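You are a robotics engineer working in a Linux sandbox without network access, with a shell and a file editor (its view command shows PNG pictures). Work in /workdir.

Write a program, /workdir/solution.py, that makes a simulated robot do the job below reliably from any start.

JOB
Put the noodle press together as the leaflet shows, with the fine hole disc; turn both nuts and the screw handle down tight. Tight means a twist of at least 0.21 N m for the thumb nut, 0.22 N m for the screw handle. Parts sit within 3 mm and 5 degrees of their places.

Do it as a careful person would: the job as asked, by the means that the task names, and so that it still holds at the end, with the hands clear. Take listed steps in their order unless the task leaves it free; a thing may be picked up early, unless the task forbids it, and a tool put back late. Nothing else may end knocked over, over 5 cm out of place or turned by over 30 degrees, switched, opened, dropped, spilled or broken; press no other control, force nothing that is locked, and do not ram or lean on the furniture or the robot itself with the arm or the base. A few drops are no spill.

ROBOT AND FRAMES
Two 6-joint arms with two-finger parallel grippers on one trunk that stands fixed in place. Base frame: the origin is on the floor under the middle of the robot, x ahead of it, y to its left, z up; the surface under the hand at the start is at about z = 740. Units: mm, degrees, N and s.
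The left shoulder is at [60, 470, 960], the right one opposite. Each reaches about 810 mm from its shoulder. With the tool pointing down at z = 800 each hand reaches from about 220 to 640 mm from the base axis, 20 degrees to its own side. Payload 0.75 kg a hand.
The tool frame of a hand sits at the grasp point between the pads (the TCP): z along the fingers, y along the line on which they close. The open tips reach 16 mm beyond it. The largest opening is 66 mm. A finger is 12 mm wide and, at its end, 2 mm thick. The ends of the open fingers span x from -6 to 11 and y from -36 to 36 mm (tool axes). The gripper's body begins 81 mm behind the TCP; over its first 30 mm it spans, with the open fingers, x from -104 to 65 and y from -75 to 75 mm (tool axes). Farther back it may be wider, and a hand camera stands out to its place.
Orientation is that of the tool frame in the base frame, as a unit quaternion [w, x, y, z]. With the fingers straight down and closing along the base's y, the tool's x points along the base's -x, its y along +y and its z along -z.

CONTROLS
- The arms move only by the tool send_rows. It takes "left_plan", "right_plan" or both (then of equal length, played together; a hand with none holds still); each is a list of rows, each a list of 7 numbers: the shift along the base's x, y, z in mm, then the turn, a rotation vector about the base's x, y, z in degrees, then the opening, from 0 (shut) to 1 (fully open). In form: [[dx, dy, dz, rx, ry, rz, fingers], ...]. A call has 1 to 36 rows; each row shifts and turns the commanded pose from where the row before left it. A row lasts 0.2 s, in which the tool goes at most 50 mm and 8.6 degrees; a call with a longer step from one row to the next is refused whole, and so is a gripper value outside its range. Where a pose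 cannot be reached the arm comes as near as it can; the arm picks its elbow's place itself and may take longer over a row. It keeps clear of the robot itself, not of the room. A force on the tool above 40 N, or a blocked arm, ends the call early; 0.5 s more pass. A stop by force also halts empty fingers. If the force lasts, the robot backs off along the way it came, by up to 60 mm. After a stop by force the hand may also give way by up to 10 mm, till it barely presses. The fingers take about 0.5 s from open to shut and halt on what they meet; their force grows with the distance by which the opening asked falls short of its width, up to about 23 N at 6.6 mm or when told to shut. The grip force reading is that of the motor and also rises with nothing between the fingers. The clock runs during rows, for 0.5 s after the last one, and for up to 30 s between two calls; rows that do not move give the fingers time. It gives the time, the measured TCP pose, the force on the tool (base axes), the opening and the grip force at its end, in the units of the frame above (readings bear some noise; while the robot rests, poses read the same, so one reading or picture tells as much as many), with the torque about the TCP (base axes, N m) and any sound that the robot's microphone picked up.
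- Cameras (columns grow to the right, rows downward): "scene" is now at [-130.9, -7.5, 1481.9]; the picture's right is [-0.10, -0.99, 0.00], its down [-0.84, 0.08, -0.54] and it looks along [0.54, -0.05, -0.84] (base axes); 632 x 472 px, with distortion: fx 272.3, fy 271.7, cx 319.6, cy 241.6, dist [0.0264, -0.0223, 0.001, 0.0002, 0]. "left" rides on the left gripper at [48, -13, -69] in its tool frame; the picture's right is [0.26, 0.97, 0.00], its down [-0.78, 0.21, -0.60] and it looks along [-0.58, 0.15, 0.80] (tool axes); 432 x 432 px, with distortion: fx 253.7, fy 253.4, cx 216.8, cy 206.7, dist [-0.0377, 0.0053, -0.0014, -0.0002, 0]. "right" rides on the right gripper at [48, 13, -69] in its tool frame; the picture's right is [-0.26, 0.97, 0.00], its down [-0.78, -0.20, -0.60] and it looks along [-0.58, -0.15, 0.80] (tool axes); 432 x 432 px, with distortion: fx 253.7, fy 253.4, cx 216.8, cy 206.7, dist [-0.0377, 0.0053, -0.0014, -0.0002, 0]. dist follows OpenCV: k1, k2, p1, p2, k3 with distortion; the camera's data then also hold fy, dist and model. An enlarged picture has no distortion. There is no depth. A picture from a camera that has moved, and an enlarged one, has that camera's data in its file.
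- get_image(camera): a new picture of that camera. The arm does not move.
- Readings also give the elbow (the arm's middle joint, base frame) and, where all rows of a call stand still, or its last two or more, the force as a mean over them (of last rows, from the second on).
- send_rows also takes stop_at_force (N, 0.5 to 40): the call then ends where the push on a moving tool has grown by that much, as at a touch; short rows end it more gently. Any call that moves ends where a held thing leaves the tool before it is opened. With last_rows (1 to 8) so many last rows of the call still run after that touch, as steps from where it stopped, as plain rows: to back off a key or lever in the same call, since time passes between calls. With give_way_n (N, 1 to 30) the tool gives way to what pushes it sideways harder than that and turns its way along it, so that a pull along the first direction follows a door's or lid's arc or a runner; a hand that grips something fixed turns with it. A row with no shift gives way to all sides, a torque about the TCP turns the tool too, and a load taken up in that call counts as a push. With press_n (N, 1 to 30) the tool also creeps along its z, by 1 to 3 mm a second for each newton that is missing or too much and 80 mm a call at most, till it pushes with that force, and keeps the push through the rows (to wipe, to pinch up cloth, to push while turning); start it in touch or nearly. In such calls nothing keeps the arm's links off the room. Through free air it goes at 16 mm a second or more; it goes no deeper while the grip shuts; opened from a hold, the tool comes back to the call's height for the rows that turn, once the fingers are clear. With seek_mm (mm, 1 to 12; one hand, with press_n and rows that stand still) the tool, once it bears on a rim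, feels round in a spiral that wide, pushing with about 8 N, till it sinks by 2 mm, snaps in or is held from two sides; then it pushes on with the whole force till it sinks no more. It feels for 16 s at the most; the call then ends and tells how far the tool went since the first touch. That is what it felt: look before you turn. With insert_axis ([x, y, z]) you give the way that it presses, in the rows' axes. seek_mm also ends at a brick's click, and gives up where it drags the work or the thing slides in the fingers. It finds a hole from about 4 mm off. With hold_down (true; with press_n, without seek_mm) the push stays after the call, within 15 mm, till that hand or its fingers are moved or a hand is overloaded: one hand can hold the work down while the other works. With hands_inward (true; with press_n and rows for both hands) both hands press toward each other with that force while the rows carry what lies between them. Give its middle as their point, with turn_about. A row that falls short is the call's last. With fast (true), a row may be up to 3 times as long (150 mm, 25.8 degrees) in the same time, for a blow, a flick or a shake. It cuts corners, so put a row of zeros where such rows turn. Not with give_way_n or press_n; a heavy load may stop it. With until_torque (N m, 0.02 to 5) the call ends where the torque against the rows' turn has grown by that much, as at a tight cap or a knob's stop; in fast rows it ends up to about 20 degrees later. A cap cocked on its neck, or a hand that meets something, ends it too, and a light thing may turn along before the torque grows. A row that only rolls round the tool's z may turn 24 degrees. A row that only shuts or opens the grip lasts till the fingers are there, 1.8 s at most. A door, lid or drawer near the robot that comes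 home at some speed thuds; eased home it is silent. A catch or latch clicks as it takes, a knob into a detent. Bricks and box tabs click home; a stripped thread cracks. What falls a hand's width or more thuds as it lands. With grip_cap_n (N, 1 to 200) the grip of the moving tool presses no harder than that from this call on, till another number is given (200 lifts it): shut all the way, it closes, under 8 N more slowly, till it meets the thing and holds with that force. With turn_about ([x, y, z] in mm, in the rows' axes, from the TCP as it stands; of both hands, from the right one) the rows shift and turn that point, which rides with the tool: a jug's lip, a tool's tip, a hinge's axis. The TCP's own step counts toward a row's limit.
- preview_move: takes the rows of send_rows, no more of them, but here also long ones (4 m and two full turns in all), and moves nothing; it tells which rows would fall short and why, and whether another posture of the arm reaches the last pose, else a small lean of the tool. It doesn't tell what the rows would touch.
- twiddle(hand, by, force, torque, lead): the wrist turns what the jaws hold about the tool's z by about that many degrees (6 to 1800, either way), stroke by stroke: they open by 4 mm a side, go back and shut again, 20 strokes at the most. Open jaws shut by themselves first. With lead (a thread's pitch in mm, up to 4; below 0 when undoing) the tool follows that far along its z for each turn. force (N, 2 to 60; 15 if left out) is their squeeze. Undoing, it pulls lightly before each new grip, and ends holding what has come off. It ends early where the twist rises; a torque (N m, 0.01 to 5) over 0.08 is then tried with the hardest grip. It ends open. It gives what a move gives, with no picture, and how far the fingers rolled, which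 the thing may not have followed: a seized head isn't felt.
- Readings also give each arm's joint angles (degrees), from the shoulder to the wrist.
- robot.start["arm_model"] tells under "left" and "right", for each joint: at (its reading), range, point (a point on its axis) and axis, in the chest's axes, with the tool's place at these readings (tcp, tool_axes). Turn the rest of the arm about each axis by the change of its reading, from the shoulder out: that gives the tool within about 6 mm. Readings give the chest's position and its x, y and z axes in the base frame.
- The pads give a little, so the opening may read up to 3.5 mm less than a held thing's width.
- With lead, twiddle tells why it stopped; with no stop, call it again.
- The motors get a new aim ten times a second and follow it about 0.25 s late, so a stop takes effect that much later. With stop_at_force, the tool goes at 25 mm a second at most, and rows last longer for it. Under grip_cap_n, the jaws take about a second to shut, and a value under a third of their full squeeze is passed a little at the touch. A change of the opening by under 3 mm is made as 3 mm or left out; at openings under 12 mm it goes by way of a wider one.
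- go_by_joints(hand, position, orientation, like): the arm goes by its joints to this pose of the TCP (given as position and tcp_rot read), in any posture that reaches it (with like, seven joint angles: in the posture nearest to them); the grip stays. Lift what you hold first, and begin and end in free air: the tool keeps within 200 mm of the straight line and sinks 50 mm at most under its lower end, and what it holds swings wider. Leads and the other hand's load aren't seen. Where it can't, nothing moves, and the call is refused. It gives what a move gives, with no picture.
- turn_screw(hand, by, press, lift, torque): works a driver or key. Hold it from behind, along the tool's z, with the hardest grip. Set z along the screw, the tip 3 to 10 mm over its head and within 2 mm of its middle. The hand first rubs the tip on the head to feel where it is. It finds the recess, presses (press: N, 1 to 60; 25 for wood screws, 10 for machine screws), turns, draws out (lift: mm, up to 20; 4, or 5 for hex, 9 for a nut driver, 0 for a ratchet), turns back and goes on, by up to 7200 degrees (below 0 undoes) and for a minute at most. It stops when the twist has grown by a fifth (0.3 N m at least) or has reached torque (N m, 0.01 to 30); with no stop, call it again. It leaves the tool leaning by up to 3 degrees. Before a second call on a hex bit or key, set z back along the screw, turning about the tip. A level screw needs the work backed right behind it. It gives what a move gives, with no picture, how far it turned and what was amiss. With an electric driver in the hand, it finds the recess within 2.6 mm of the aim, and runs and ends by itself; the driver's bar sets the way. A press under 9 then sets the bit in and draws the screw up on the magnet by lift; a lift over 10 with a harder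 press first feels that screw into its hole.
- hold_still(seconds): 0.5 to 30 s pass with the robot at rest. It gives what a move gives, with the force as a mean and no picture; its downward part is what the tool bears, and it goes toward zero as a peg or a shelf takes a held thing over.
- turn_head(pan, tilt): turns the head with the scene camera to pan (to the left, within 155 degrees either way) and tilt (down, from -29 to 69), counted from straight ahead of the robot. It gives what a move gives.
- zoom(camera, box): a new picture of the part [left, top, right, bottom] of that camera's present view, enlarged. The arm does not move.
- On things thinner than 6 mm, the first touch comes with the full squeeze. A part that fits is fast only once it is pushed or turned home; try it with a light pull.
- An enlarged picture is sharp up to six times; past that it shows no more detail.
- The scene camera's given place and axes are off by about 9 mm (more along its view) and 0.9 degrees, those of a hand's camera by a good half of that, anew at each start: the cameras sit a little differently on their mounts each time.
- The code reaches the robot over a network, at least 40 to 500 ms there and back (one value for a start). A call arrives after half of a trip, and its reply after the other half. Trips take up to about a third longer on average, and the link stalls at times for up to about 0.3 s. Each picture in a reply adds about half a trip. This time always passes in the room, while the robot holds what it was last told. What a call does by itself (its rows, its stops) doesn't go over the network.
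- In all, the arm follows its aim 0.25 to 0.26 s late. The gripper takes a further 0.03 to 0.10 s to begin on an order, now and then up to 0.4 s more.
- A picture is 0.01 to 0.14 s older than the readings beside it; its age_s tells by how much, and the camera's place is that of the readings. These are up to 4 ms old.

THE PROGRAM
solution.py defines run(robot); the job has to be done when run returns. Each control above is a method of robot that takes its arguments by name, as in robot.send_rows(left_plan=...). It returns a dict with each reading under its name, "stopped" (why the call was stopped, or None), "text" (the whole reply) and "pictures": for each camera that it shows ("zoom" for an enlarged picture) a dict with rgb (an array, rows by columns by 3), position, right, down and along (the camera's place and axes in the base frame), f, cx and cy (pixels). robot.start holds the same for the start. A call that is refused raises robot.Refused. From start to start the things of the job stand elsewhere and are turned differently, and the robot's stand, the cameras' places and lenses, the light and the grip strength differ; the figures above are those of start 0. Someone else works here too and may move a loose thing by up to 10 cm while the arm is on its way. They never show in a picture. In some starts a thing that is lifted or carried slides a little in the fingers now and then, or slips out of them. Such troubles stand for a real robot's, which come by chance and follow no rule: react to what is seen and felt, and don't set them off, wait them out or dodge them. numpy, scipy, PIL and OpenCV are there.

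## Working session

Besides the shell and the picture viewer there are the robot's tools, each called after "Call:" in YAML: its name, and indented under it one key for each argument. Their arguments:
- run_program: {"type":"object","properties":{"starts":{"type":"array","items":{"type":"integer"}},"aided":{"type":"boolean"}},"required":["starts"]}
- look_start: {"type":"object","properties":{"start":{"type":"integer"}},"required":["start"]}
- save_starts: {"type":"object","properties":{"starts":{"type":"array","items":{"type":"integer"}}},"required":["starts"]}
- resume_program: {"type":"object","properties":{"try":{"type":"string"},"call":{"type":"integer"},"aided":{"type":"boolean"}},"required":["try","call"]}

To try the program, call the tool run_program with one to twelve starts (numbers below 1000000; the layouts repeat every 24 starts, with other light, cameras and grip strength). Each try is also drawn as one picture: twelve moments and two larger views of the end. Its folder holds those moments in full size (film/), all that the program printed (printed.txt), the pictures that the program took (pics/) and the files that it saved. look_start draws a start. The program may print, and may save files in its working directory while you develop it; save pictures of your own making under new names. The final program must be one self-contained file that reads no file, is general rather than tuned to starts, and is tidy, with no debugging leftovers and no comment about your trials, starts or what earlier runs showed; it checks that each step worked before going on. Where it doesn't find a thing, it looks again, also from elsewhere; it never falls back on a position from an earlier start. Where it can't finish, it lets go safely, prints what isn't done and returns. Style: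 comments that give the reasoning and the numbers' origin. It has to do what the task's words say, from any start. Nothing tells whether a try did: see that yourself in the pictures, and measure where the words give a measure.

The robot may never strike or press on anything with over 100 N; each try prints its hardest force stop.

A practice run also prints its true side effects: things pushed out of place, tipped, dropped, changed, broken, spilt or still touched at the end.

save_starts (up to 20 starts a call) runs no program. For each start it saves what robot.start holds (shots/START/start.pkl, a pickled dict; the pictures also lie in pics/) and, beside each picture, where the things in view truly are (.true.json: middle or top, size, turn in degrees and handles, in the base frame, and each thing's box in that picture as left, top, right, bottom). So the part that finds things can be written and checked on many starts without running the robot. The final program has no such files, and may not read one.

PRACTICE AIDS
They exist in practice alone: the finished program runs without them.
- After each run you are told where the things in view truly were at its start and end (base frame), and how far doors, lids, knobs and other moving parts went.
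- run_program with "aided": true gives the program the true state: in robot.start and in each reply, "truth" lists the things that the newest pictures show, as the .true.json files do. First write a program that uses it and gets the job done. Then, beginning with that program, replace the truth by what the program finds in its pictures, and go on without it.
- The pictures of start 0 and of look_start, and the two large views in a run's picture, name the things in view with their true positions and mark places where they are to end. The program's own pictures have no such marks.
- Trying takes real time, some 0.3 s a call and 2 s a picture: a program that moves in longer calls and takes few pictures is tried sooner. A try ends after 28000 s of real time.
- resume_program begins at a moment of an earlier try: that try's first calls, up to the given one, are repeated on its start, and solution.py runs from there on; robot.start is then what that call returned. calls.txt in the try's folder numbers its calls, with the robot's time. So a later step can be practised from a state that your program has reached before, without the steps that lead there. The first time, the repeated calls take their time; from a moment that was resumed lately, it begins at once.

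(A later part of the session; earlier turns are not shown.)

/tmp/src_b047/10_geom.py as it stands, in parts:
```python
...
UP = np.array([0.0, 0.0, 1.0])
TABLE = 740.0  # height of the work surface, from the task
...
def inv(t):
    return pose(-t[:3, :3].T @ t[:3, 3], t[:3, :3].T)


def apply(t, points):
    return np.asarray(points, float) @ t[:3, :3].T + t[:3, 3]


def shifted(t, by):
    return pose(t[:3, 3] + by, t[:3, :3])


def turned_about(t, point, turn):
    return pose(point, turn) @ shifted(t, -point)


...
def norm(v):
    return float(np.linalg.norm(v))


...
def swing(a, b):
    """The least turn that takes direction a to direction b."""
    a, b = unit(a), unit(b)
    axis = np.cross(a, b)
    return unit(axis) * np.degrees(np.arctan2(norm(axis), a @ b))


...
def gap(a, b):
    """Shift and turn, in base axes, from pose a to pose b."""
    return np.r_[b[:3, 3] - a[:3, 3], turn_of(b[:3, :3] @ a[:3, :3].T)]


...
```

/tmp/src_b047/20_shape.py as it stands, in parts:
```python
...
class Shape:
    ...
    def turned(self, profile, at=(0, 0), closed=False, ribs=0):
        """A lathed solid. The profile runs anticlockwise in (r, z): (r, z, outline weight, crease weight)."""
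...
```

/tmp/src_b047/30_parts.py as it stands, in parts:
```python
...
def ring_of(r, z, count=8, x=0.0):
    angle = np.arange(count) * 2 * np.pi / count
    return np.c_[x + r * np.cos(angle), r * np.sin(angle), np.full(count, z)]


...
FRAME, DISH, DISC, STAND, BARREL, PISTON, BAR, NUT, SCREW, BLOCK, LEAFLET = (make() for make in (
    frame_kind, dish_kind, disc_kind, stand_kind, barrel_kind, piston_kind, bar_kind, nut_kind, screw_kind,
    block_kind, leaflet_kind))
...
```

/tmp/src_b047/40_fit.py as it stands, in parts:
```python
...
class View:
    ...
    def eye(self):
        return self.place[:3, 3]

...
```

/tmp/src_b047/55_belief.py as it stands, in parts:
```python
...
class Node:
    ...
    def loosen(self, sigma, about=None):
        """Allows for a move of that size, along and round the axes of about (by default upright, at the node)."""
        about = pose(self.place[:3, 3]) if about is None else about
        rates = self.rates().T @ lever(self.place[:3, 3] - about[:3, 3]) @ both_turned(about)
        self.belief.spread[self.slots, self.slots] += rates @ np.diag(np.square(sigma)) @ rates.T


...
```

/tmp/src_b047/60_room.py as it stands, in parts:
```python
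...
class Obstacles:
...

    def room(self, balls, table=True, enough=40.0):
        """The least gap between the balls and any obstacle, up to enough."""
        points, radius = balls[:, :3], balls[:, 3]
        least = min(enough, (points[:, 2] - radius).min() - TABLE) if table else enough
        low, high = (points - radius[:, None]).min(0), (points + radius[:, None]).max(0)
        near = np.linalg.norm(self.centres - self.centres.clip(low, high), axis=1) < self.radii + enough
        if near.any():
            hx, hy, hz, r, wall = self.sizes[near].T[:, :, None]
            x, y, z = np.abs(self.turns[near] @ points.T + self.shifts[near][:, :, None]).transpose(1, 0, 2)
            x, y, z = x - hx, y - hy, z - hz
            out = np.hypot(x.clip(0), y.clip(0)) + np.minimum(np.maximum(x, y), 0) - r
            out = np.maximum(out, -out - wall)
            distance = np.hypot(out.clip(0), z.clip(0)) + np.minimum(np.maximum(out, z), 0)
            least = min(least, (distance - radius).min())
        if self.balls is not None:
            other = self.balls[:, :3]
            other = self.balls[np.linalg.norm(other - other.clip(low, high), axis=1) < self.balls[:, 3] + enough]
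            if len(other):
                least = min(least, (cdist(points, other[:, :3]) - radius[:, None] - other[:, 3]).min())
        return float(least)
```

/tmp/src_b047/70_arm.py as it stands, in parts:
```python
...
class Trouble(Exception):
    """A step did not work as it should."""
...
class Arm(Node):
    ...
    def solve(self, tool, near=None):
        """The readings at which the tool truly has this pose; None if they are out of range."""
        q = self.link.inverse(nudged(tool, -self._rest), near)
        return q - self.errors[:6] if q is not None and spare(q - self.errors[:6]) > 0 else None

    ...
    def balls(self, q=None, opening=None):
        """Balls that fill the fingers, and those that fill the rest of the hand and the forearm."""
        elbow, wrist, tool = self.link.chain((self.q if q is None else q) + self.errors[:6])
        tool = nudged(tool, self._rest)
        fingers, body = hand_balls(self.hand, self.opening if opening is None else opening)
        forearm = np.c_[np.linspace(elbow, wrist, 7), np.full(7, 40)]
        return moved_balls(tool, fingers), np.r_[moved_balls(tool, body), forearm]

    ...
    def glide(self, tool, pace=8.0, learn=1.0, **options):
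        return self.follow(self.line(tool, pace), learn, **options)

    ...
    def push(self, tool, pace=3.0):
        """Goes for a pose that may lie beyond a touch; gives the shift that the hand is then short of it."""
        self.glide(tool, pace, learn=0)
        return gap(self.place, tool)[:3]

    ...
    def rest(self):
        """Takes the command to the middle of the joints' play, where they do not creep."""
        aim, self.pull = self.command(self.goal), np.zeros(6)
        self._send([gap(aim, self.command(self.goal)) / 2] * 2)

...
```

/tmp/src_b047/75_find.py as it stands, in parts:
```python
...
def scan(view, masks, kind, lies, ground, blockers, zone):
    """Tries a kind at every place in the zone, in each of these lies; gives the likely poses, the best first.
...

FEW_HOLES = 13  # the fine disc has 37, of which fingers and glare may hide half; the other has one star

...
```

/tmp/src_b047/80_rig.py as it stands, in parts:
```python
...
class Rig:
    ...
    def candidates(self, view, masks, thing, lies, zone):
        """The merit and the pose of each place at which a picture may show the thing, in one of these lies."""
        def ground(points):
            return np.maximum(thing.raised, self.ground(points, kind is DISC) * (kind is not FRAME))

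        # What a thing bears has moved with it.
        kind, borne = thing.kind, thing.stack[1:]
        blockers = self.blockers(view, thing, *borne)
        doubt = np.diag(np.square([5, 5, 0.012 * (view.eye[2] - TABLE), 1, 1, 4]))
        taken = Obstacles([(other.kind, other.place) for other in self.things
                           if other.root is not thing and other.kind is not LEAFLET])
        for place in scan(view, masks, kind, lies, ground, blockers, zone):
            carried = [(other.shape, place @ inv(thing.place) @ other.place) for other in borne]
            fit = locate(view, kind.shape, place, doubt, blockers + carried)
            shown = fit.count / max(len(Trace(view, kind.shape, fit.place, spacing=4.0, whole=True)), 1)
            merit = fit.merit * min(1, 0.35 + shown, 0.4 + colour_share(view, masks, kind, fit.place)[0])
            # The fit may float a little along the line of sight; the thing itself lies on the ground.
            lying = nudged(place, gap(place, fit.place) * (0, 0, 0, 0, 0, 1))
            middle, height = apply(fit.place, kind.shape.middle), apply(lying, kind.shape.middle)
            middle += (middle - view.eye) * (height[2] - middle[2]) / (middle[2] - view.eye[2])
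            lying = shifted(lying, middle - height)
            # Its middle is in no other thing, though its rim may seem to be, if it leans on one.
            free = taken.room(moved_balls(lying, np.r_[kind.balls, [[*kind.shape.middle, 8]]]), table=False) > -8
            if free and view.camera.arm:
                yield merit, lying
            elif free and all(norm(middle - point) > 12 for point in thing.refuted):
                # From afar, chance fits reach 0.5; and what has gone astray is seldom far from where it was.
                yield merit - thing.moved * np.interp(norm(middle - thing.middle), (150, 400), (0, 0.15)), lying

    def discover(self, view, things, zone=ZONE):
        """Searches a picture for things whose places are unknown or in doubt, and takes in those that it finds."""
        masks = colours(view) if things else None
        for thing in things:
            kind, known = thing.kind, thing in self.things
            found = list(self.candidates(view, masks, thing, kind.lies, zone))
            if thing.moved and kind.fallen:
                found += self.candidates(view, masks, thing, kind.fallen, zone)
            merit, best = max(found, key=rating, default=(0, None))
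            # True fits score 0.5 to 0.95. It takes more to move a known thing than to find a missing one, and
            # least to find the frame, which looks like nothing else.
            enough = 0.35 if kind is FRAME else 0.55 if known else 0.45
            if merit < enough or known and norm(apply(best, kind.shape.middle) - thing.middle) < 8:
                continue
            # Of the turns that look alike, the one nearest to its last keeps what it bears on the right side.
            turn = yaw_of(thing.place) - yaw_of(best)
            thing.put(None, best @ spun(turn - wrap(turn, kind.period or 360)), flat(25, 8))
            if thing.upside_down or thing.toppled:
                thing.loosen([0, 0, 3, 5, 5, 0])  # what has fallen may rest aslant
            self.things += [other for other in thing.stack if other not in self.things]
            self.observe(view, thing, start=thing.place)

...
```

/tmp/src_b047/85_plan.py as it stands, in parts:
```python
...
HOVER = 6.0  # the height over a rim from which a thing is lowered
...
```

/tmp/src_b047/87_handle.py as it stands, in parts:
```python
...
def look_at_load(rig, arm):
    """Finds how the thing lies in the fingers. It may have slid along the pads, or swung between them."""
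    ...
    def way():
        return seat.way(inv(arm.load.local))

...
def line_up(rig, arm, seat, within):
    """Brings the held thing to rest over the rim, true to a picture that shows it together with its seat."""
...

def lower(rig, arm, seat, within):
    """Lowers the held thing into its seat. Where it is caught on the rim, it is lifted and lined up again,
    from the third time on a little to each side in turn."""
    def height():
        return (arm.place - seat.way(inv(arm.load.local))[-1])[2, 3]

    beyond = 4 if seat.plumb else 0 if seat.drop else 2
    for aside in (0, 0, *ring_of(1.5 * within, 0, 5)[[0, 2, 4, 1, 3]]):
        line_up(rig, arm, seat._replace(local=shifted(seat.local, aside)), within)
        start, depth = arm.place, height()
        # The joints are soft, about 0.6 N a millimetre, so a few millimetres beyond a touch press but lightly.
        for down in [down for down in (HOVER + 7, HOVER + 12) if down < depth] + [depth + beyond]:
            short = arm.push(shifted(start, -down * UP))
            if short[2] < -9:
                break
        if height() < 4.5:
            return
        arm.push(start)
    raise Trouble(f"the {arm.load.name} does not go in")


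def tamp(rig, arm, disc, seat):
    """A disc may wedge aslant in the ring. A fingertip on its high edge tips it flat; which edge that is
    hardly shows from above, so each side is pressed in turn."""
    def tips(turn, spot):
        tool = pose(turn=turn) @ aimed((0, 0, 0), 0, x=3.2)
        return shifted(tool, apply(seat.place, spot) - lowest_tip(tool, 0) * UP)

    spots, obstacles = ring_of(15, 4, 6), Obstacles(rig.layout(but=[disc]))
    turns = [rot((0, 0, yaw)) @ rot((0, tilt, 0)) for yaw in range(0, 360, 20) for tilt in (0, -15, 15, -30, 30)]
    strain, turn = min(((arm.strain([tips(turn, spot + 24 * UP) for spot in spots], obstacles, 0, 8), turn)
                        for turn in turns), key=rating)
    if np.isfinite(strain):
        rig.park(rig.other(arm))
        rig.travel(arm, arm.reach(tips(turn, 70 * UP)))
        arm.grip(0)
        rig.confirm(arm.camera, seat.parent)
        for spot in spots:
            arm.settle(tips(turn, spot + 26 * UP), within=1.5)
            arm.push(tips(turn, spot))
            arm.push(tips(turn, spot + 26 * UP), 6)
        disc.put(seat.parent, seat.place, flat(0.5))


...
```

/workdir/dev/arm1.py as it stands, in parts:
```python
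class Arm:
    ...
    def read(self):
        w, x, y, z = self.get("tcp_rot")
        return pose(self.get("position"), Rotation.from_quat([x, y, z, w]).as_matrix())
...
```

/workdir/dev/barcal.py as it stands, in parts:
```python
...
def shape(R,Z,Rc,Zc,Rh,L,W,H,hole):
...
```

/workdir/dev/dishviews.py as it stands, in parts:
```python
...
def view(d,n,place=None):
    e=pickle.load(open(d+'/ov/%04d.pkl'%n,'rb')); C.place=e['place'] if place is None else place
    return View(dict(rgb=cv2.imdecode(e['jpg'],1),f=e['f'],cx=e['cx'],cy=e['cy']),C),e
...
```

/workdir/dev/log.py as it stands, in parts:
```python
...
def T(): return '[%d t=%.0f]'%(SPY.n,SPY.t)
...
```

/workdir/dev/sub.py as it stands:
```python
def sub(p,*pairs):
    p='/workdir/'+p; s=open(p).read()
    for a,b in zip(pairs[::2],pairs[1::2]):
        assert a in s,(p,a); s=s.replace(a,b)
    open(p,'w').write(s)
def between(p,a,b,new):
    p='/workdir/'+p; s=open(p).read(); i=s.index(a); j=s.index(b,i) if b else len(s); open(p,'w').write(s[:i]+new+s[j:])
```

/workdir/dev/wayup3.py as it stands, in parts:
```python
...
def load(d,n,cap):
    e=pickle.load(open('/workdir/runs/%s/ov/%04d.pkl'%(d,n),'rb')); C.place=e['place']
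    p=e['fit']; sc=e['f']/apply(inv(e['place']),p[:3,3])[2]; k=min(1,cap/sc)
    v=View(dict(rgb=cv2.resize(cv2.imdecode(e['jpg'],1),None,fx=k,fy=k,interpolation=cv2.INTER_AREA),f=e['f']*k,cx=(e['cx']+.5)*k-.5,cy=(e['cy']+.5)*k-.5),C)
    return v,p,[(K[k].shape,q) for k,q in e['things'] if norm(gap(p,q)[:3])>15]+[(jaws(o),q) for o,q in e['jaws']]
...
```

```bash
cd /workdir; cat > /tmp/e.py <<'E'
exec(open('dev/sub.py').read())
sub('src/60_room.py','''    def room(self, balls, table=True, enough=40.0):
''','''    def gaps(self, points, which=slice(None)):
        """How far each point is from the nearest of those blocks; below 0 inside one."""
        hx, hy, hz, r, wall = self.sizes[which].T[:, :, None]
        x, y, z = np.abs(self.turns[which] @ points.T + self.shifts[which][:, :, None]).transpose(1, 0, 2)
        x, y, z = x - hx, y - hy, z - hz
        out = np.hypot(x.clip(0), y.clip(0)) + np.minimum(np.maximum(x, y), 0) - r
        out = np.maximum(out, -out - wall)
        return (np.hypot(out.clip(0), z.clip(0)) + np.minimum(np.maximum(out, z), 0)).min(0)

    def room(self, balls, table=True, enough=40.0):
''','''            hx, hy, hz, r, wall = self.sizes[near].T[:, :, None]
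            x, y, z = np.abs(self.turns[near] @ points.T + self.shifts[near][:, :, None]).transpose(1, 0, 2)
            x, y, z = x - hx, y - hy, z - hz
            out = np.hypot(x.clip(0), y.clip(0)) + np.minimum(np.maximum(x, y), 0) - r
            out = np.maximum(out, -out - wall)
            distance = np.hypot(out.clip(0), z.clip(0)) + np.minimum(np.maximum(out, z), 0)
            least = min(least, (distance - radius).min())
''','''            least = min(least, (self.gaps(points, near) - radius).min())
''')
sub('src/75_find.py','''FEW_HOLES = 13''','''def sighted(eye, point, height):
    """Where the line of sight through a point has that height."""
    return eye + (point - eye) * (height - eye[2]) / (point[2] - eye[2])


def leaning(kind, place, eye, others):
    """The pose in which a thing would rest partly on other, low things, if from eye it seems to lie at this place.
    None where it would lie level."""
    middle = seen = apply(place, kind.shape.middle)
    skin = apply(place, kind.balls[:, :3]) - seen
    skin, levels = np.r_[skin, skin * (0.6, 0.6, 1)], TABLE + np.arange(0, 25, 2.0)
    for _ in range(3):
        solid = [others.gaps((middle + skin) * (1, 1, 0) + level * UP) < 0.5 for level in levels]
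        floor = (np.transpose(solid) * levels).max(1).clip(TABLE)
        # Of the slopes at which no point is under its floor, it takes the one that has its middle lowest.
        planes = ConvexHull(np.c_[skin[:, :2], floor - skin[:, 2]]).equations
        *normal, offset = max(planes[planes[:, 2] > 0.1], key=lambda plane: plane[3] / plane[2])
        middle = sighted(eye, seen, -offset / normal[2])
    turn = swing(UP, normal)
    return shifted(turned_about(place, seen, turn), middle - seen) if 4 < norm(turn) < 35 else None


FEW_HOLES = 13''')
sub('src/80_rig.py','''        for place in scan(view, masks, kind, lies, ground, blockers, zone):
            carried''','''        places = scan(view, masks, kind, lies, ground, blockers, zone)
        if thing.moved and kind is not FRAME:
            aslant = (leaning(kind, place, view.eye, taken) for place in places)
            places += [place for place in aslant if place is not None]
        for place in places:
            carried''','''            middle, height = apply(fit.place, kind.shape.middle), apply(lying, kind.shape.middle)
            middle += (middle - view.eye) * (height[2] - middle[2]) / (middle[2] - view.eye[2])
            lying = shifted(lying, middle - height)
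''','''            start = apply(lying, kind.shape.middle)
            middle = sighted(view.eye, apply(fit.place, kind.shape.middle), start[2])
            lying = shifted(lying, middle - start)
''','''            if thing.upside_down or thing.toppled:
                thing.loosen([0, 0, 3, 5, 5, 0])  # what has fallen may rest aslant
''','''            if norm(swing(best[2, :3], kind.rest[2, :3])) > 3:
                thing.loosen([0, 0, 3, 5, 5, 0])  # what has fallen or leans may rest at another slant
''')
between('src/87_handle.py','def lower(rig','def tamp(','''def lower(rig, arm, seat, within):
    """Lowers the held thing into its seat. Where it is caught on the rim, it is lifted and lined up again: as seen
    from other sides, if a roll of the wrist gives those, and then a little to each side in turn."""
    def height():
        return (arm.place - seat.way(inv(arm.load.local))[-1])[2, 3]

    beyond = 4 if seat.plumb else 0 if seat.drop else 2
    aims = [seat.turned(arm.load.kind, angle) for angle in ((0, 70, -70) if seat.plumb else (0, 0))]
    aims += [seat._replace(local=shifted(seat.local, aside)) for aside in ring_of(1.5 * within, 0, 5)[[0, 2, 4, 1, 3]]]
    for aim in aims:
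        if arm.solve(aim.way(inv(arm.load.local))[-2], arm.goal) is None:
            continue
        line_up(rig, arm, aim, within)
        start, depth = arm.place, height()
        # The joints are soft, about 0.6 N a millimetre, so a few millimetres beyond a touch press but lightly.
        for down in [down for down in (HOVER + 7, HOVER + 12) if down < depth] + [depth + beyond]:
            if arm.push(shifted(start, -down * UP))[2] < -9:
                break
        if seat.plumb:  # caught on top of its thread, it may have slid up between the pads
            look_at_load(rig, arm)
        if height() < 4.5:
            return
        arm.glide(shifted(start, (depth - height() - gap(arm.place, start)[2]).clip(None, 0) * -UP), 3, learn=0)
    raise Trouble(f"the {arm.load.name} does not go in")


''')
E
cat dev/sub.py
```

```text
def sub(p,*pairs):
    p='/workdir/'+p; s=open(p).read()
    for a,b in zip(pairs[::2],pairs[1::2]):
        assert a in s,(p,a); s=s.replace(a,b)
    open(p,'w').write(s)
def between(p,a,b,new):
    p='/workdir/'+p; s=open(p).read(); i=s.index(a); j=s.index(b,i) if b else len(s); open(p,'w').write(s[:i]+new+s[j:])
```

```bash
cd /workdir; cat /tmp/e.py; ls; wc -l src/*
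```

```text
exec(open('dev/sub.py').read())
sub('src/60_room.py','''    def room(self, balls, table=True, enough=40.0):
''','''    def gaps(self, points, which=slice(None)):
        """How far each point is from the nearest of those blocks; below 0 inside one."""
        hx, hy, hz, r, wall = self.sizes[which].T[:, :, None]
        x, y, z = np.abs(self.turns[which] @ points.T + self.shifts[which][:, :, None]).transpose(1, 0, 2)
        x, y, z = x - hx, y - hy, z - hz
        out = np.hypot(x.clip(0), y.clip(0)) + np.minimum(np.maximum(x, y), 0) - r
        out = np.maximum(out, -out - wall)
        return (np.hypot(out.clip(0), z.clip(0)) + np.minimum(np.maximum(out, z), 0)).min(0)

    def room(self, balls, table=True, enough=40.0):
''','''            hx, hy, hz, r, wall = self.sizes[near].T[:, :, None]
            x, y, z = np.abs(self.turns[near] @ points.T + self.shifts[near][:, :, None]).transpose(1, 0, 2)
            x, y, z = x - hx, y - hy, z - hz
            out = np.hypot(x.clip(0), y.clip(0)) + np.minimum(np.maximum(x, y), 0) - r
            out = np.maximum(out, -out - wall)
            distance = np.hypot(out.clip(0), z.clip(0)) + np.minimum(np.maximum(out, z), 0)
            least = min(least, (distance - radius).min())
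''','''            least = min(least, (self.gaps(points, near) - radius).min())
''')
sub('src/75_find.py','''FEW_HOLES = 13''','''def sighted(eye, point, height):
    """Where the line of sight through a point has that height."""
    return eye + (point - eye) * (height - eye[2]) / (point[2] - eye[2])


def leaning(kind, place, eye, others):
    """The pose in which a thing would rest partly on other, low things, if from eye it seems to lie at this place.
    None where it would lie level."""
    middle = seen = apply(place, kind.shape.middle)
    skin = apply(place, kind.balls[:, :3]) - seen
    skin, levels = np.r_[skin, skin * (0.6, 0.6, 1)], TABLE + np.arange(0, 25, 2.0)
    for _ in range(3):
        solid = [others.gaps((middle + skin) * (1, 1, 0) + level * UP) < 0.5 for level in levels]
        floor = (np.transpose(solid) * levels).max(1).clip(TABLE)
        # Of the slopes at which no point is under its floor, it takes the one that has its middle lowest.
        planes = ConvexHull(np.c_[skin[:, :2], floor - skin[:, 2]]).equations
        *normal, offset = max(planes[planes[:, 2] > 0.1], key=lambda plane: plane[3] / plane[2])
        middle = sighted(eye, seen, -offset / normal[2])
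    turn = swing(UP, normal)
    return shifted(turned_about(place, seen, turn), middle - seen) if 4 < norm(turn) < 35 else None


FEW_HOLES = 13''')
sub('src/80_rig.py','''        for place in scan(view, masks, kind, lies, ground, blockers, zone):
            carried''','''        places = scan(view, masks, kind, lies, ground, blockers, zone)
        if thing.moved and kind is not FRAME:
            aslant = (leaning(kind, place, view.eye, taken) for place in places)
            places += [place for place in aslant if place is not None]
        for place in places:
            carried''','''            middle, height = apply(fit.place, kind.shape.middle), apply(lying, kind.shape.middle)
            middle += (middle - view.eye) * (height[2] - middle[2]) / (middle[2] - view.eye[2])
            lying = shifted(lying, middle - height)
''','''            start = apply(lying, kind.shape.middle)
            middle = sighted(view.eye, apply(fit.place, kind.shape.middle), start[2])
            lying = shifted(lying, middle - start)
''','''            if thing.upside_down or thing.toppled:
                thing.loosen([0, 0, 3, 5, 5, 0])  # what has fallen may rest aslant
''','''            if norm(swing(best[2, :3], kind.rest[2, :3])) > 3:
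                thing.loosen([0, 0, 3, 5, 5, 0])  # what has fallen or leans may rest at another slant
''')
between('src/87_handle.py','def lower(rig','def tamp(','''def lower(rig, arm, seat, within):
    """Lowers the held thing into its seat. Where it is caught on the rim, it is lifted and lined up again: as seen
    from other sides, if a roll of the wrist gives those, and then a little to each side in turn."""
    def height():
        return (arm.place - seat.way(inv(arm.load.local))[-1])[2, 3]

    beyond = 4 if seat.plumb else 0 if seat.drop else 2
    aims = [seat.turned(arm.load.kind, angle) for angle in ((0, 70, -70) if seat.plumb else (0, 0))]
    aims += [seat._replace(local=shifted(seat.local, aside)) for aside in ring_of(1.5 * within, 0, 5)[[0, 2, 4, 1, 3]]]
    for aim in aims:
        if arm.solve(aim.way(inv(arm.load.local))[-2], arm.goal) is None:
            continue
        line_up(rig, arm, aim, within)
        start, depth = arm.place, height()
        # The joints are soft, about 0.6 N a millimetre, so a few millimetres beyond a touch press but lightly.
        for down in [down for down in (HOVER + 7, HOVER + 12) if down < depth] + [depth + beyond]:
            if arm.push(shifted(start, -down * UP))[2] < -9:
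                break
        if seat.plumb:  # caught on top of its thread, it may have slid up between the pads
            look_at_load(rig, arm)
        if height() < 4.5:
            return
        arm.glide(shifted(start, (depth - height() - gap(arm.place, start)[2]).clip(None, 0) * -UP), 3, learn=0)
    raise Trouble(f"the {arm.load.name} does not go in")


''')
dev
pics
runs
shots
solution.py
src
start0
tools
   113 src/10_geom.py
   145 src/20_shape.py
   236 src/30_parts.py
   223 src/40_fit.py
    46 src/50_kin.py
   186 src/55_belief.py
    46 src/60_room.py
   261 src/70_arm.py
    92 src/75_find.py
   264 src/80_rig.py
   446 src/85_plan.py
   386 src/87_handle.py
   129 src/88_thread.py
   359 src/90_job.py
  2932 total
```

```bash
cd /workdir; cat src/87_handle.py
```

```text
# ---------------------------------------------------------------- taking and putting

def check_way_up(rig, arm, thing):
    """From afar, a nut or the bar looks much the same either way up; from near, one of the two fits better."""
    def merit(fit):
        return fit.merit * min(1, 0.5 + colour_share(view, colours(view), thing.kind, fit.place)[0])

    view = rig.picture(arm.camera, thing)
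    doubt = rig.belief.expect(thing, arm.camera)[1] + np.diag(np.square([2, 2, 2, 3, 3, 2]))
    starts = [thing.place] + [thing.place @ turned_about(pose(), z * UP, (180, 0, 0))
                              for z in (thing.shape.middle[2], thing.kind.bulk[0, 2])]
    same, *overs = (locate(view, thing.shape, start, doubt, rig.blockers(view, thing)) for start in starts)
    over = max(overs, key=merit)
    if merit(over) > max(merit(same), 0.5):
        thing.put(None, over.place, [2, 2, 1, 2, 2, 2])
        raise Trouble(f"the {thing.name} lies the other way up")


def approach(rig, arm, thing, grip):
    """Brings the open fingers round a thing, looking again as they come nearer."""
    def over(height):
        tool = thing.place @ grip.hold
        return shifted(tool, height * way_out(tool, grip.backward))

    rig.travel(arm, arm.reach(over(60)))
    if thing.moved and thing.parent is None and thing.kind in FROM_BELOW:
        check_way_up(rig, arm, thing)
    rig.confirm(arm.camera, thing)
    arm.glide(over(30), 12)
    rig.confirm(arm.camera, thing)
    for _ in range(3):
        arm.settle(over(16), -10 * way_out(arm.place, grip.backward))
        rig.confirm(arm.camera, thing)
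        if norm(gap(arm.place, over(16))[:2]) < 1:
            break
    arm.glide(over(0), 5)


def holds(arm, width):
    """The pads give, so the opening reads up to 3.5 mm less than the width that they hold."""
    return max(width - 4.5, 0.4) < arm.reading("opening") < width + 2


def look_at_load(rig, arm):
    """Finds how the thing lies in the fingers. It may have slid along the pads, or swung between them."""
    thing = arm.load
    if not holds(arm, arm.held.width):
        rig.forget(thing)
        raise Trouble(f"the {thing.name} is no longer in the fingers")
    for doubt in (1, 4):
        thing.loosen([doubt, 0.2, doubt, doubt, 2 * doubt, doubt / 2], arm.place)
        if rig.look(arm.camera, thing):
            return
    view, pads = arm.camera.shoot(), apply(arm.place, (2, 0, 9))
    doubt, blockers = np.diag(np.square([4, 4, 4, 5, 5, 5])), rig.blockers(view, thing)
    starts = [turned_about(thing.place, pads, angle * arm.place[:3, 1]) for angle in range(-90, 91, 10)]
    starts += [shifted(thing.place, -slid * UP) for slid in (8, 16, 24)]
    fits = [locate(view, thing.shape, start, doubt, blockers) for start in starts]
    # A pose in which little of the thing shows fits too easily.
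    best = max(fits, key=lambda fit: fit.merit * (fit.count > 0.4 * max(other.count for other in fits)))
    if best.merit < 0.5:
        raise Trouble(f"the {thing.name} is not as it should be in the fingers")
    thing.put(arm, best.place, [3, 1, 3, 2, 4, 2], arm.place)
    rig.observe(view, thing, start=best.place)


def as_planned(arm, hold):
    """Whether the held thing lies within 4 mm and 8 degrees of this hold."""
    return norm(gap(arm.load.place @ hold, arm.place) * (1, 1, 1, 0.5, 0.5, 0.5)) < 4


def grasp(rig, arm, thing, grip):
    arm.grip(grip.opening)
    approach(rig, arm, thing, grip)
    if thing.kind is DISC and hole_count(arm.camera.shoot(thing.outline), thing) < FEW_HOLES:
        raise WrongDisc("that is not the fine hole disc")
    if lowest_tip(arm.place, grip.opening) < TABLE + 1:
        arm.push(shifted(arm.place, -2.5 * UP))
    arm.grip(0)
    if not holds(arm, grip.width):
        raise Trouble(f"the fingers missed the {thing.name}")
    # Closing draws the thing to the middle between the fingers.
    thing.put(arm, thing.place, [1, 1.5, 1, 2, 2, 1], arm.place)
    arm.load, arm.held, thing.raised, thing.refuted = thing, grip, 0.0, []
    arm.relax()


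def pick(rig, arm, thing, grip):
    if arm.load is thing:
        return
    # What has toppled is held off its middle, so it is lifted till it would hang free if it swung.
    height = HOVER if grip.backward else 60 if thing.toppled else 25
    rig.park(rig.other(arm))
    grasp(rig, arm, thing, grip)
    start = shifted(arm.place, arm.overreach(arm.place, thing.kind))
    if norm(gap(arm.place, start)) > 3:
        arm.glide(shifted(start, 3 * UP), 5)
    # Under a load the stretched arm sags by up to 2 cm; each move makes up for what the last one lacked.
    lifted = shifted(start, height * UP)
    for _ in range(3):
        arm.glide(lifted, 6)
        if gap(arm.place, lifted)[2] < (4 if grip.backward else 8):
            break
    if gap(arm.place, lifted)[2] > 20:
        let_go(arm, None, thing.place, flat(3, 3))
        raise Trouble(f"the {arm.hand} hand does not lift the {thing.name}")
    look_at_load(rig, arm)


def turn_over(rig, thing):
    """Takes a thing that lies upside down, and passes it to the other hand, which so has it the right way up."""
    takes = sorted(Planner(rig, thing, choice=FROM_BELOW[thing.kind]).options(rig.arms), key=rating)
    arm, grip = next(((arm, grip) for _, arm, grip in takes if meeting(rig, thing, arm, grip.hold)[2]), (None, None))
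    if grip:
        pick(rig, arm, thing, grip)
        _, tool, grip = meeting(rig, thing, arm, arm.hold.hold)
    if not grip:
        raise Trouble(f"the {thing.name} cannot be turned over")
    rig.travel(arm, arm.reach(tool))
    look_at_load(rig, arm)
    arm.rest()
    grasp(rig, rig.other(arm), thing, grip)
    arm.load = None
    arm.grip(released(arm.held))
    arm.glide(shifted(arm.place, 50 * way_out(arm.place, True)), 6)
    look_at_load(rig, rig.other(arm))
    rig.park(arm)


def let_go(arm, parent, place, sigma):
    """Opens the fingers; the thing is then taken to lie at that place."""
    arm.relax()
    arm.load.put(parent, place, sigma)
    arm.load = None
    arm.grip(released(arm.held))


def misfit(thing, seat):
    """How far a thing is from its seat: sideways, in height, and in tilt."""
    off = inv(seat.place) @ thing.place
    return norm(off[:2, 3]), off[2, 3], tilt_of(off)


def seated(thing, seat):
    aside, height, tilt = misfit(thing, seat)
    # The tilt of a flat thing is seen only to some degrees, but one that is cocked also stands high.
    return thing.parent is seat.parent and aside < 3 and -5 < height < 3 and tilt < 7


def inspect(rig, arm, thing, doubt, views=1):
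    """Finds how a thing sits on the frame, in so many pictures from farther off and from different sides."""
    frame, seen = thing.root, 0
    for arm, rolls in itertools.product((arm, rig.other(arm)), ((-30, 0, 30), (-150, -120, 120, 150), (-90, -60, 60, 90))):
        if seen == views:
            break
        rig.park(rig.other(arm))
        q = rig.vantage(arm, thing.outline, 230, rolls, but=thing)
        if q is not None:
            rig.travel(arm, q)
            arm.grip(WIDEST)
            rig.confirm(arm.camera, frame)
            thing.loosen(np.multiply(doubt, not seen))
            seen += thing in rig.look(arm.camera, frame, thing, points=thing.outline)
    if not seen:
        rig.forget(thing)
        raise Trouble(f"the {thing.name} is not where it was put")


def lay_down(rig, arm, seat):
    """Puts the held thing on the table."""
    thing = arm.load
    rig.travel(arm, arm.reach(seat.way(inv(thing.local))[0]))
    look_at_load(rig, arm)
    _, hover, down = seat.way(inv(thing.local))
    arm.glide(hover, 8)
    for depth in (4, 9):
        if arm.push(shifted(down, -depth * UP))[2] < -2.5:
            break
    if misfit(thing, seat)[1] > 8:
        raise Trouble(f"something lies where the {thing.name} was to go")
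    let_go(arm, None, shifted(seat.place, gap(seat.place, thing.place)[:3] * (1, 1, 0)), flat(3, 3))
    arm.glide(shifted(arm.place, 30 * way_out(arm.place)), 8)
    rig.confirm(arm.camera, thing)


def set_down(rig, arm):
    """Lowers what the hand holds, however that hangs, on the freest spot within reach, till it touches."""
    thing, obstacles = arm.load, rig.obstacles(arm)
    # It may fall over, so the spots are well inside the table's edge and the scene camera's view.
    spots = grid(np.arange(rig.near + 110, 580, 35), np.arange(-420, 421, 35), [TABLE + 10])
    for spot in sorted(spots, key=lambda spot: -obstacles.room(np.array([[*spot, 0]]), table=False, enough=130)):
        for roll in (0, 90, -90):
            tool = upright(*spot, bearing(spot - arm.link.shoulder) + roll) @ aimed((0, 0, 0), 0)
            height = min(apply(tool @ thing.local, thing.kind.balls[:, :3])[:, 2].min(), lowest_tip(tool, WIDEST))
            way = [shifted(tool, (TABLE + by - height) * UP) for by in (70, *range(20, -21, -5))]
            if arm.strain([way[0], way[4]], obstacles, load=thing.kind) < 3:
                rig.travel(arm, arm.reach(way[0]))
                for tool in way[1:]:
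                    if arm.push(tool, 5)[2] < -5:
                        break
                let_go(arm, None, thing.place, flat(10, 10))
                arm.glide(way[0], 8)
                rig.forget(thing)
                return
    raise Trouble(f"there is no room to put the {thing.name} down")


def bring(rig, arm, seat):
    """Carries the held thing to just over the rim of its seat."""
    def way():
        return seat.way(inv(arm.load.local))

    hold = inv(arm.load.local)
    rig.travel(arm, arm.reach(way()[0]))
    look_at_load(rig, arm)
    if not as_planned(arm, hold) and np.isinf(Planner(rig, arm.load).strain(arm, arm.hold, seat)):
        raise Trouble(f"the {arm.load.name} has slid in the fingers")
    for k in range(1, len(way()) - 1):
        rig.confirm(arm.camera, seat.parent.root)
        arm.glide(way()[k], 10)
    rig.confirm(arm.camera, seat.parent.root)


def line_up(rig, arm, seat, within):
    """Brings the held thing to rest over the rim, true to a picture that shows it together with its seat."""
    def hover():
        return seat.way(inv(thing.local))[-2]

    thing = arm.load
    # What counts is the part of it that meets the rim: for the bar, that is its two ends.
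    rim = [(-STUD, 0, 0), (STUD, 0, 0)] if thing.kind is BAR else [(0, 0, 0)]
    for _ in range(5):
        arm.settle(hover(), within=min(within, 0.7))
        thing.loosen([0.3, 0.1, 0.3, 0.2, 0.5, 0.2], arm.place)
        points = np.r_[thing.outline, thing.outline - (HOVER + 12) * UP, [seat.place[:3, 3]]]
        seen = rig.look(arm.camera, seat.parent, thing, points=points)
        if thing not in seen:
            look_at_load(rig, arm)
        if seat.parent not in seen:  # a nut hides all of the frame that is near it
            rig.confirm(arm.camera, seat.parent.root)
        off = apply(thing.place, rim) - apply(hover() @ thing.local, rim)
        if np.linalg.norm(off[:, :2], axis=1).max() < within:
            break


def lower(rig, arm, seat, within):
    """Lowers the held thing into its seat. Where it is caught on the rim, it is lifted and lined up again,
    from the third time on a little to each side in turn."""
    def height():
        return (arm.place - seat.way(inv(arm.load.local))[-1])[2, 3]

    beyond = 4 if seat.plumb else 0 if seat.drop else 2
    for aside in (0, 0, *ring_of(1.5 * within, 0, 5)[[0, 2, 4, 1, 3]]):
        line_up(rig, arm, seat._replace(local=shifted(seat.local, aside)), within)
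        start, depth = arm.place, height()
        # The joints are soft, about 0.6 N a millimetre, so a few millimetres beyond a touch press but lightly.
        for down in [down for down in (HOVER + 7, HOVER + 12) if down < depth] + [depth + beyond]:
            short = arm.push(shifted(start, -down * UP))
            if short[2] < -9:
                break
        if height() < 4.5:
            return
        arm.push(start)
    raise Trouble(f"the {arm.load.name} does not go in")


def tamp(rig, arm, disc, seat):
    """A disc may wedge aslant in the ring. A fingertip on its high edge tips it flat; which edge that is
    hardly shows from above, so each side is pressed in turn."""
    def tips(turn, spot):
        tool = pose(turn=turn) @ aimed((0, 0, 0), 0, x=3.2)
        return shifted(tool, apply(seat.place, spot) - lowest_tip(tool, 0) * UP)

    spots, obstacles = ring_of(15, 4, 6), Obstacles(rig.layout(but=[disc]))
    turns = [rot((0, 0, yaw)) @ rot((0, tilt, 0)) for yaw in range(0, 360, 20) for tilt in (0, -15, 15, -30, 30)]
    strain, turn = min(((arm.strain([tips(turn, spot + 24 * UP) for spot in spots], obstacles, 0, 8), turn)
                        for turn in turns), key=rating)
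    if np.isfinite(strain):
        rig.park(rig.other(arm))
        rig.travel(arm, arm.reach(tips(turn, 70 * UP)))
        arm.grip(0)
        rig.confirm(arm.camera, seat.parent)
        for spot in spots:
            arm.settle(tips(turn, spot + 26 * UP), within=1.5)
            arm.push(tips(turn, spot))
            arm.push(tips(turn, spot + 26 * UP), 6)
        disc.put(seat.parent, seat.place, flat(0.5))


def see_to(rig, arm, thing, seat, views):
    """Takes a better look at a part that does not seem to sit right."""
    if thing.kind is DISC:
        tamp(rig, arm, thing, seat)
    inspect(rig, arm, thing, [2, 2, 3, 4, 4, 1], views)


def insert(rig, arm, seat, within):
    """Lowers the held thing, which is over the rim of its seat, lets go and sees how it sits."""
    thing = arm.load
    lower(rig, arm, seat, within)
    if seat.plumb:
        # A nut or the screw stays on the start of its thread, with the fingers round it.
        let_go(arm, seat.parent, thing.place, [1.5, 1.5, 2, 3, 3, 0.5])
    elif seat.sideways:
        let_go(arm, seat.parent, seat.place, flat(2, 0.5))
        arm.glide(shifted(arm.place, 45 * way_out(arm.place, True)), 5)
    else:
        let_go(arm, seat.parent, seat.place, [1.5, 1.5, 2, 3, 3, 0.5])
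        arm.glide(shifted(arm.place, 25 * way_out(arm.place)), 6)
        rig.confirm(arm.camera, thing.root)
        if not (rig.look(arm.camera, thing) and seated(thing, seat)):
            see_to(rig, arm, thing, seat, views=1)


def centre(rig, arm, dish, seat, within, allowed):
    """Nothing guides the dish to the middle of the base, and it may shift as the fingers open. So it is measured
    from two sides, and taken again till it lies within allowed, which grows with each try."""
    for allowed in (*np.linspace(allowed, 2.4, 4), np.inf):
        inspect(rig, arm, dish, flat(2.5), views=2)
        options = list(Planner(rig, dish).options(rig.arms)) if allowed < misfit(dish, seat)[0] < 20 else []
        if not options:
            return
        _, arm, grip = min(options, key=rating)
        pick(rig, arm, dish, grip)
        insert(rig, arm, seat.turned(DISH, yaw_of(dish.place) - yaw_of(seat.place)), within)


def pull(rig, frame, haul, stretch):
    """Pinches the post and pulls the frame along one stretch, leg by leg, or till the post creeps in the fingers."""
    def post(place):
        return apply(place, (haul.post, 0, PINCH))

    def before(distance):
        return shifted(hold, post(frame.place) - post(stretch[0]) + distance * way_off(hold))

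    def check(good, mishap):
        # The fingers are wedges: the deeper the post of 14 mm lies between them, the less their opening reads.
        if not (good and 6 < arm.reading("opening") < 16):
            raise Trouble(mishap)

    arm, hold = haul.arm, pinch(rig, haul, frame, stretch)[1]
    if hold is None:
        raise Trouble("the fingers do not get at the frame's post")
    arm.grip(36)
    rig.travel(arm, arm.reach(before(55)))
    rig.confirm(arm.camera, frame)
    arm.settle(before(28), -10 * way_off(hold), within=1.5)
    rig.confirm(arm.camera, frame)
    arm.glide(before(0), 5)
    try:
        arm.grip(0)
        check(True, "the fingers missed the post")
        start, lag = shifted(arm.place, -post(frame.place)), np.zeros(3)
        for place in [*stretch[2:-1:2], *stretch[-1:] * 4]:
            was = arm.place
            # The frame takes up to 25 N, under which the soft arm trails its command by up to 10 cm.
            # Each leg allows for the last one's lag.
            lag = arm.push(shifted(start, post(place) + lag), 5) * (1, 1, 0)
            frame.local = towed(frame.place, haul.post, gap(was, arm.place)[:3] * (1, 1, 0))
            frame.loosen([3, 3, 1, 1, 1, 3])
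            rig.confirm(arm.camera, frame)
            check(tilt_of(frame.place) < 6 and norm(lag) < 125, "the frame does not follow")
            crept = (apply(arm.place, (2, 0, TIP - BITE)) - post(frame.place)) @ way_off(hold)
            if not -14 < crept < 7 or norm(post(frame.place) - post(stretch[-1])) < 6:
                break
    finally:
        arm.relax()
        arm.grip(36)
        arm.glide(shifted(arm.place, 45 * way_off(hold)), 8)
        frame.put(None, FRAME.lying(*frame.place[:2, 3], yaw_of(frame.place)), flat(4, 3))
    rig.confirm(arm.camera, frame)


def drag(rig, frame, haul):
    """Takes the frame along a haul's path, with a new hold on its post for each stretch."""
    post = (haul.post, 0, PINCH)
    track = np.array([apply(place, post) for place in haul.path])
    rig.park(rig.other(haul.arm))
    for _ in range(10):
        path = [frame.place]
        for point in track[cdist(track, [apply(frame.place, post)]).argmin() + 1:]:
            path.append(towed(path[-1], haul.post, (point - apply(path[-1], post)) * (1, 1, 0)))
        if len(path) < 2 + workable(haul.arm, frame.place, 8):
            return
        pull(rig, frame, haul, stretches(path)[0])
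    raise Trouble("the frame does not follow")
```

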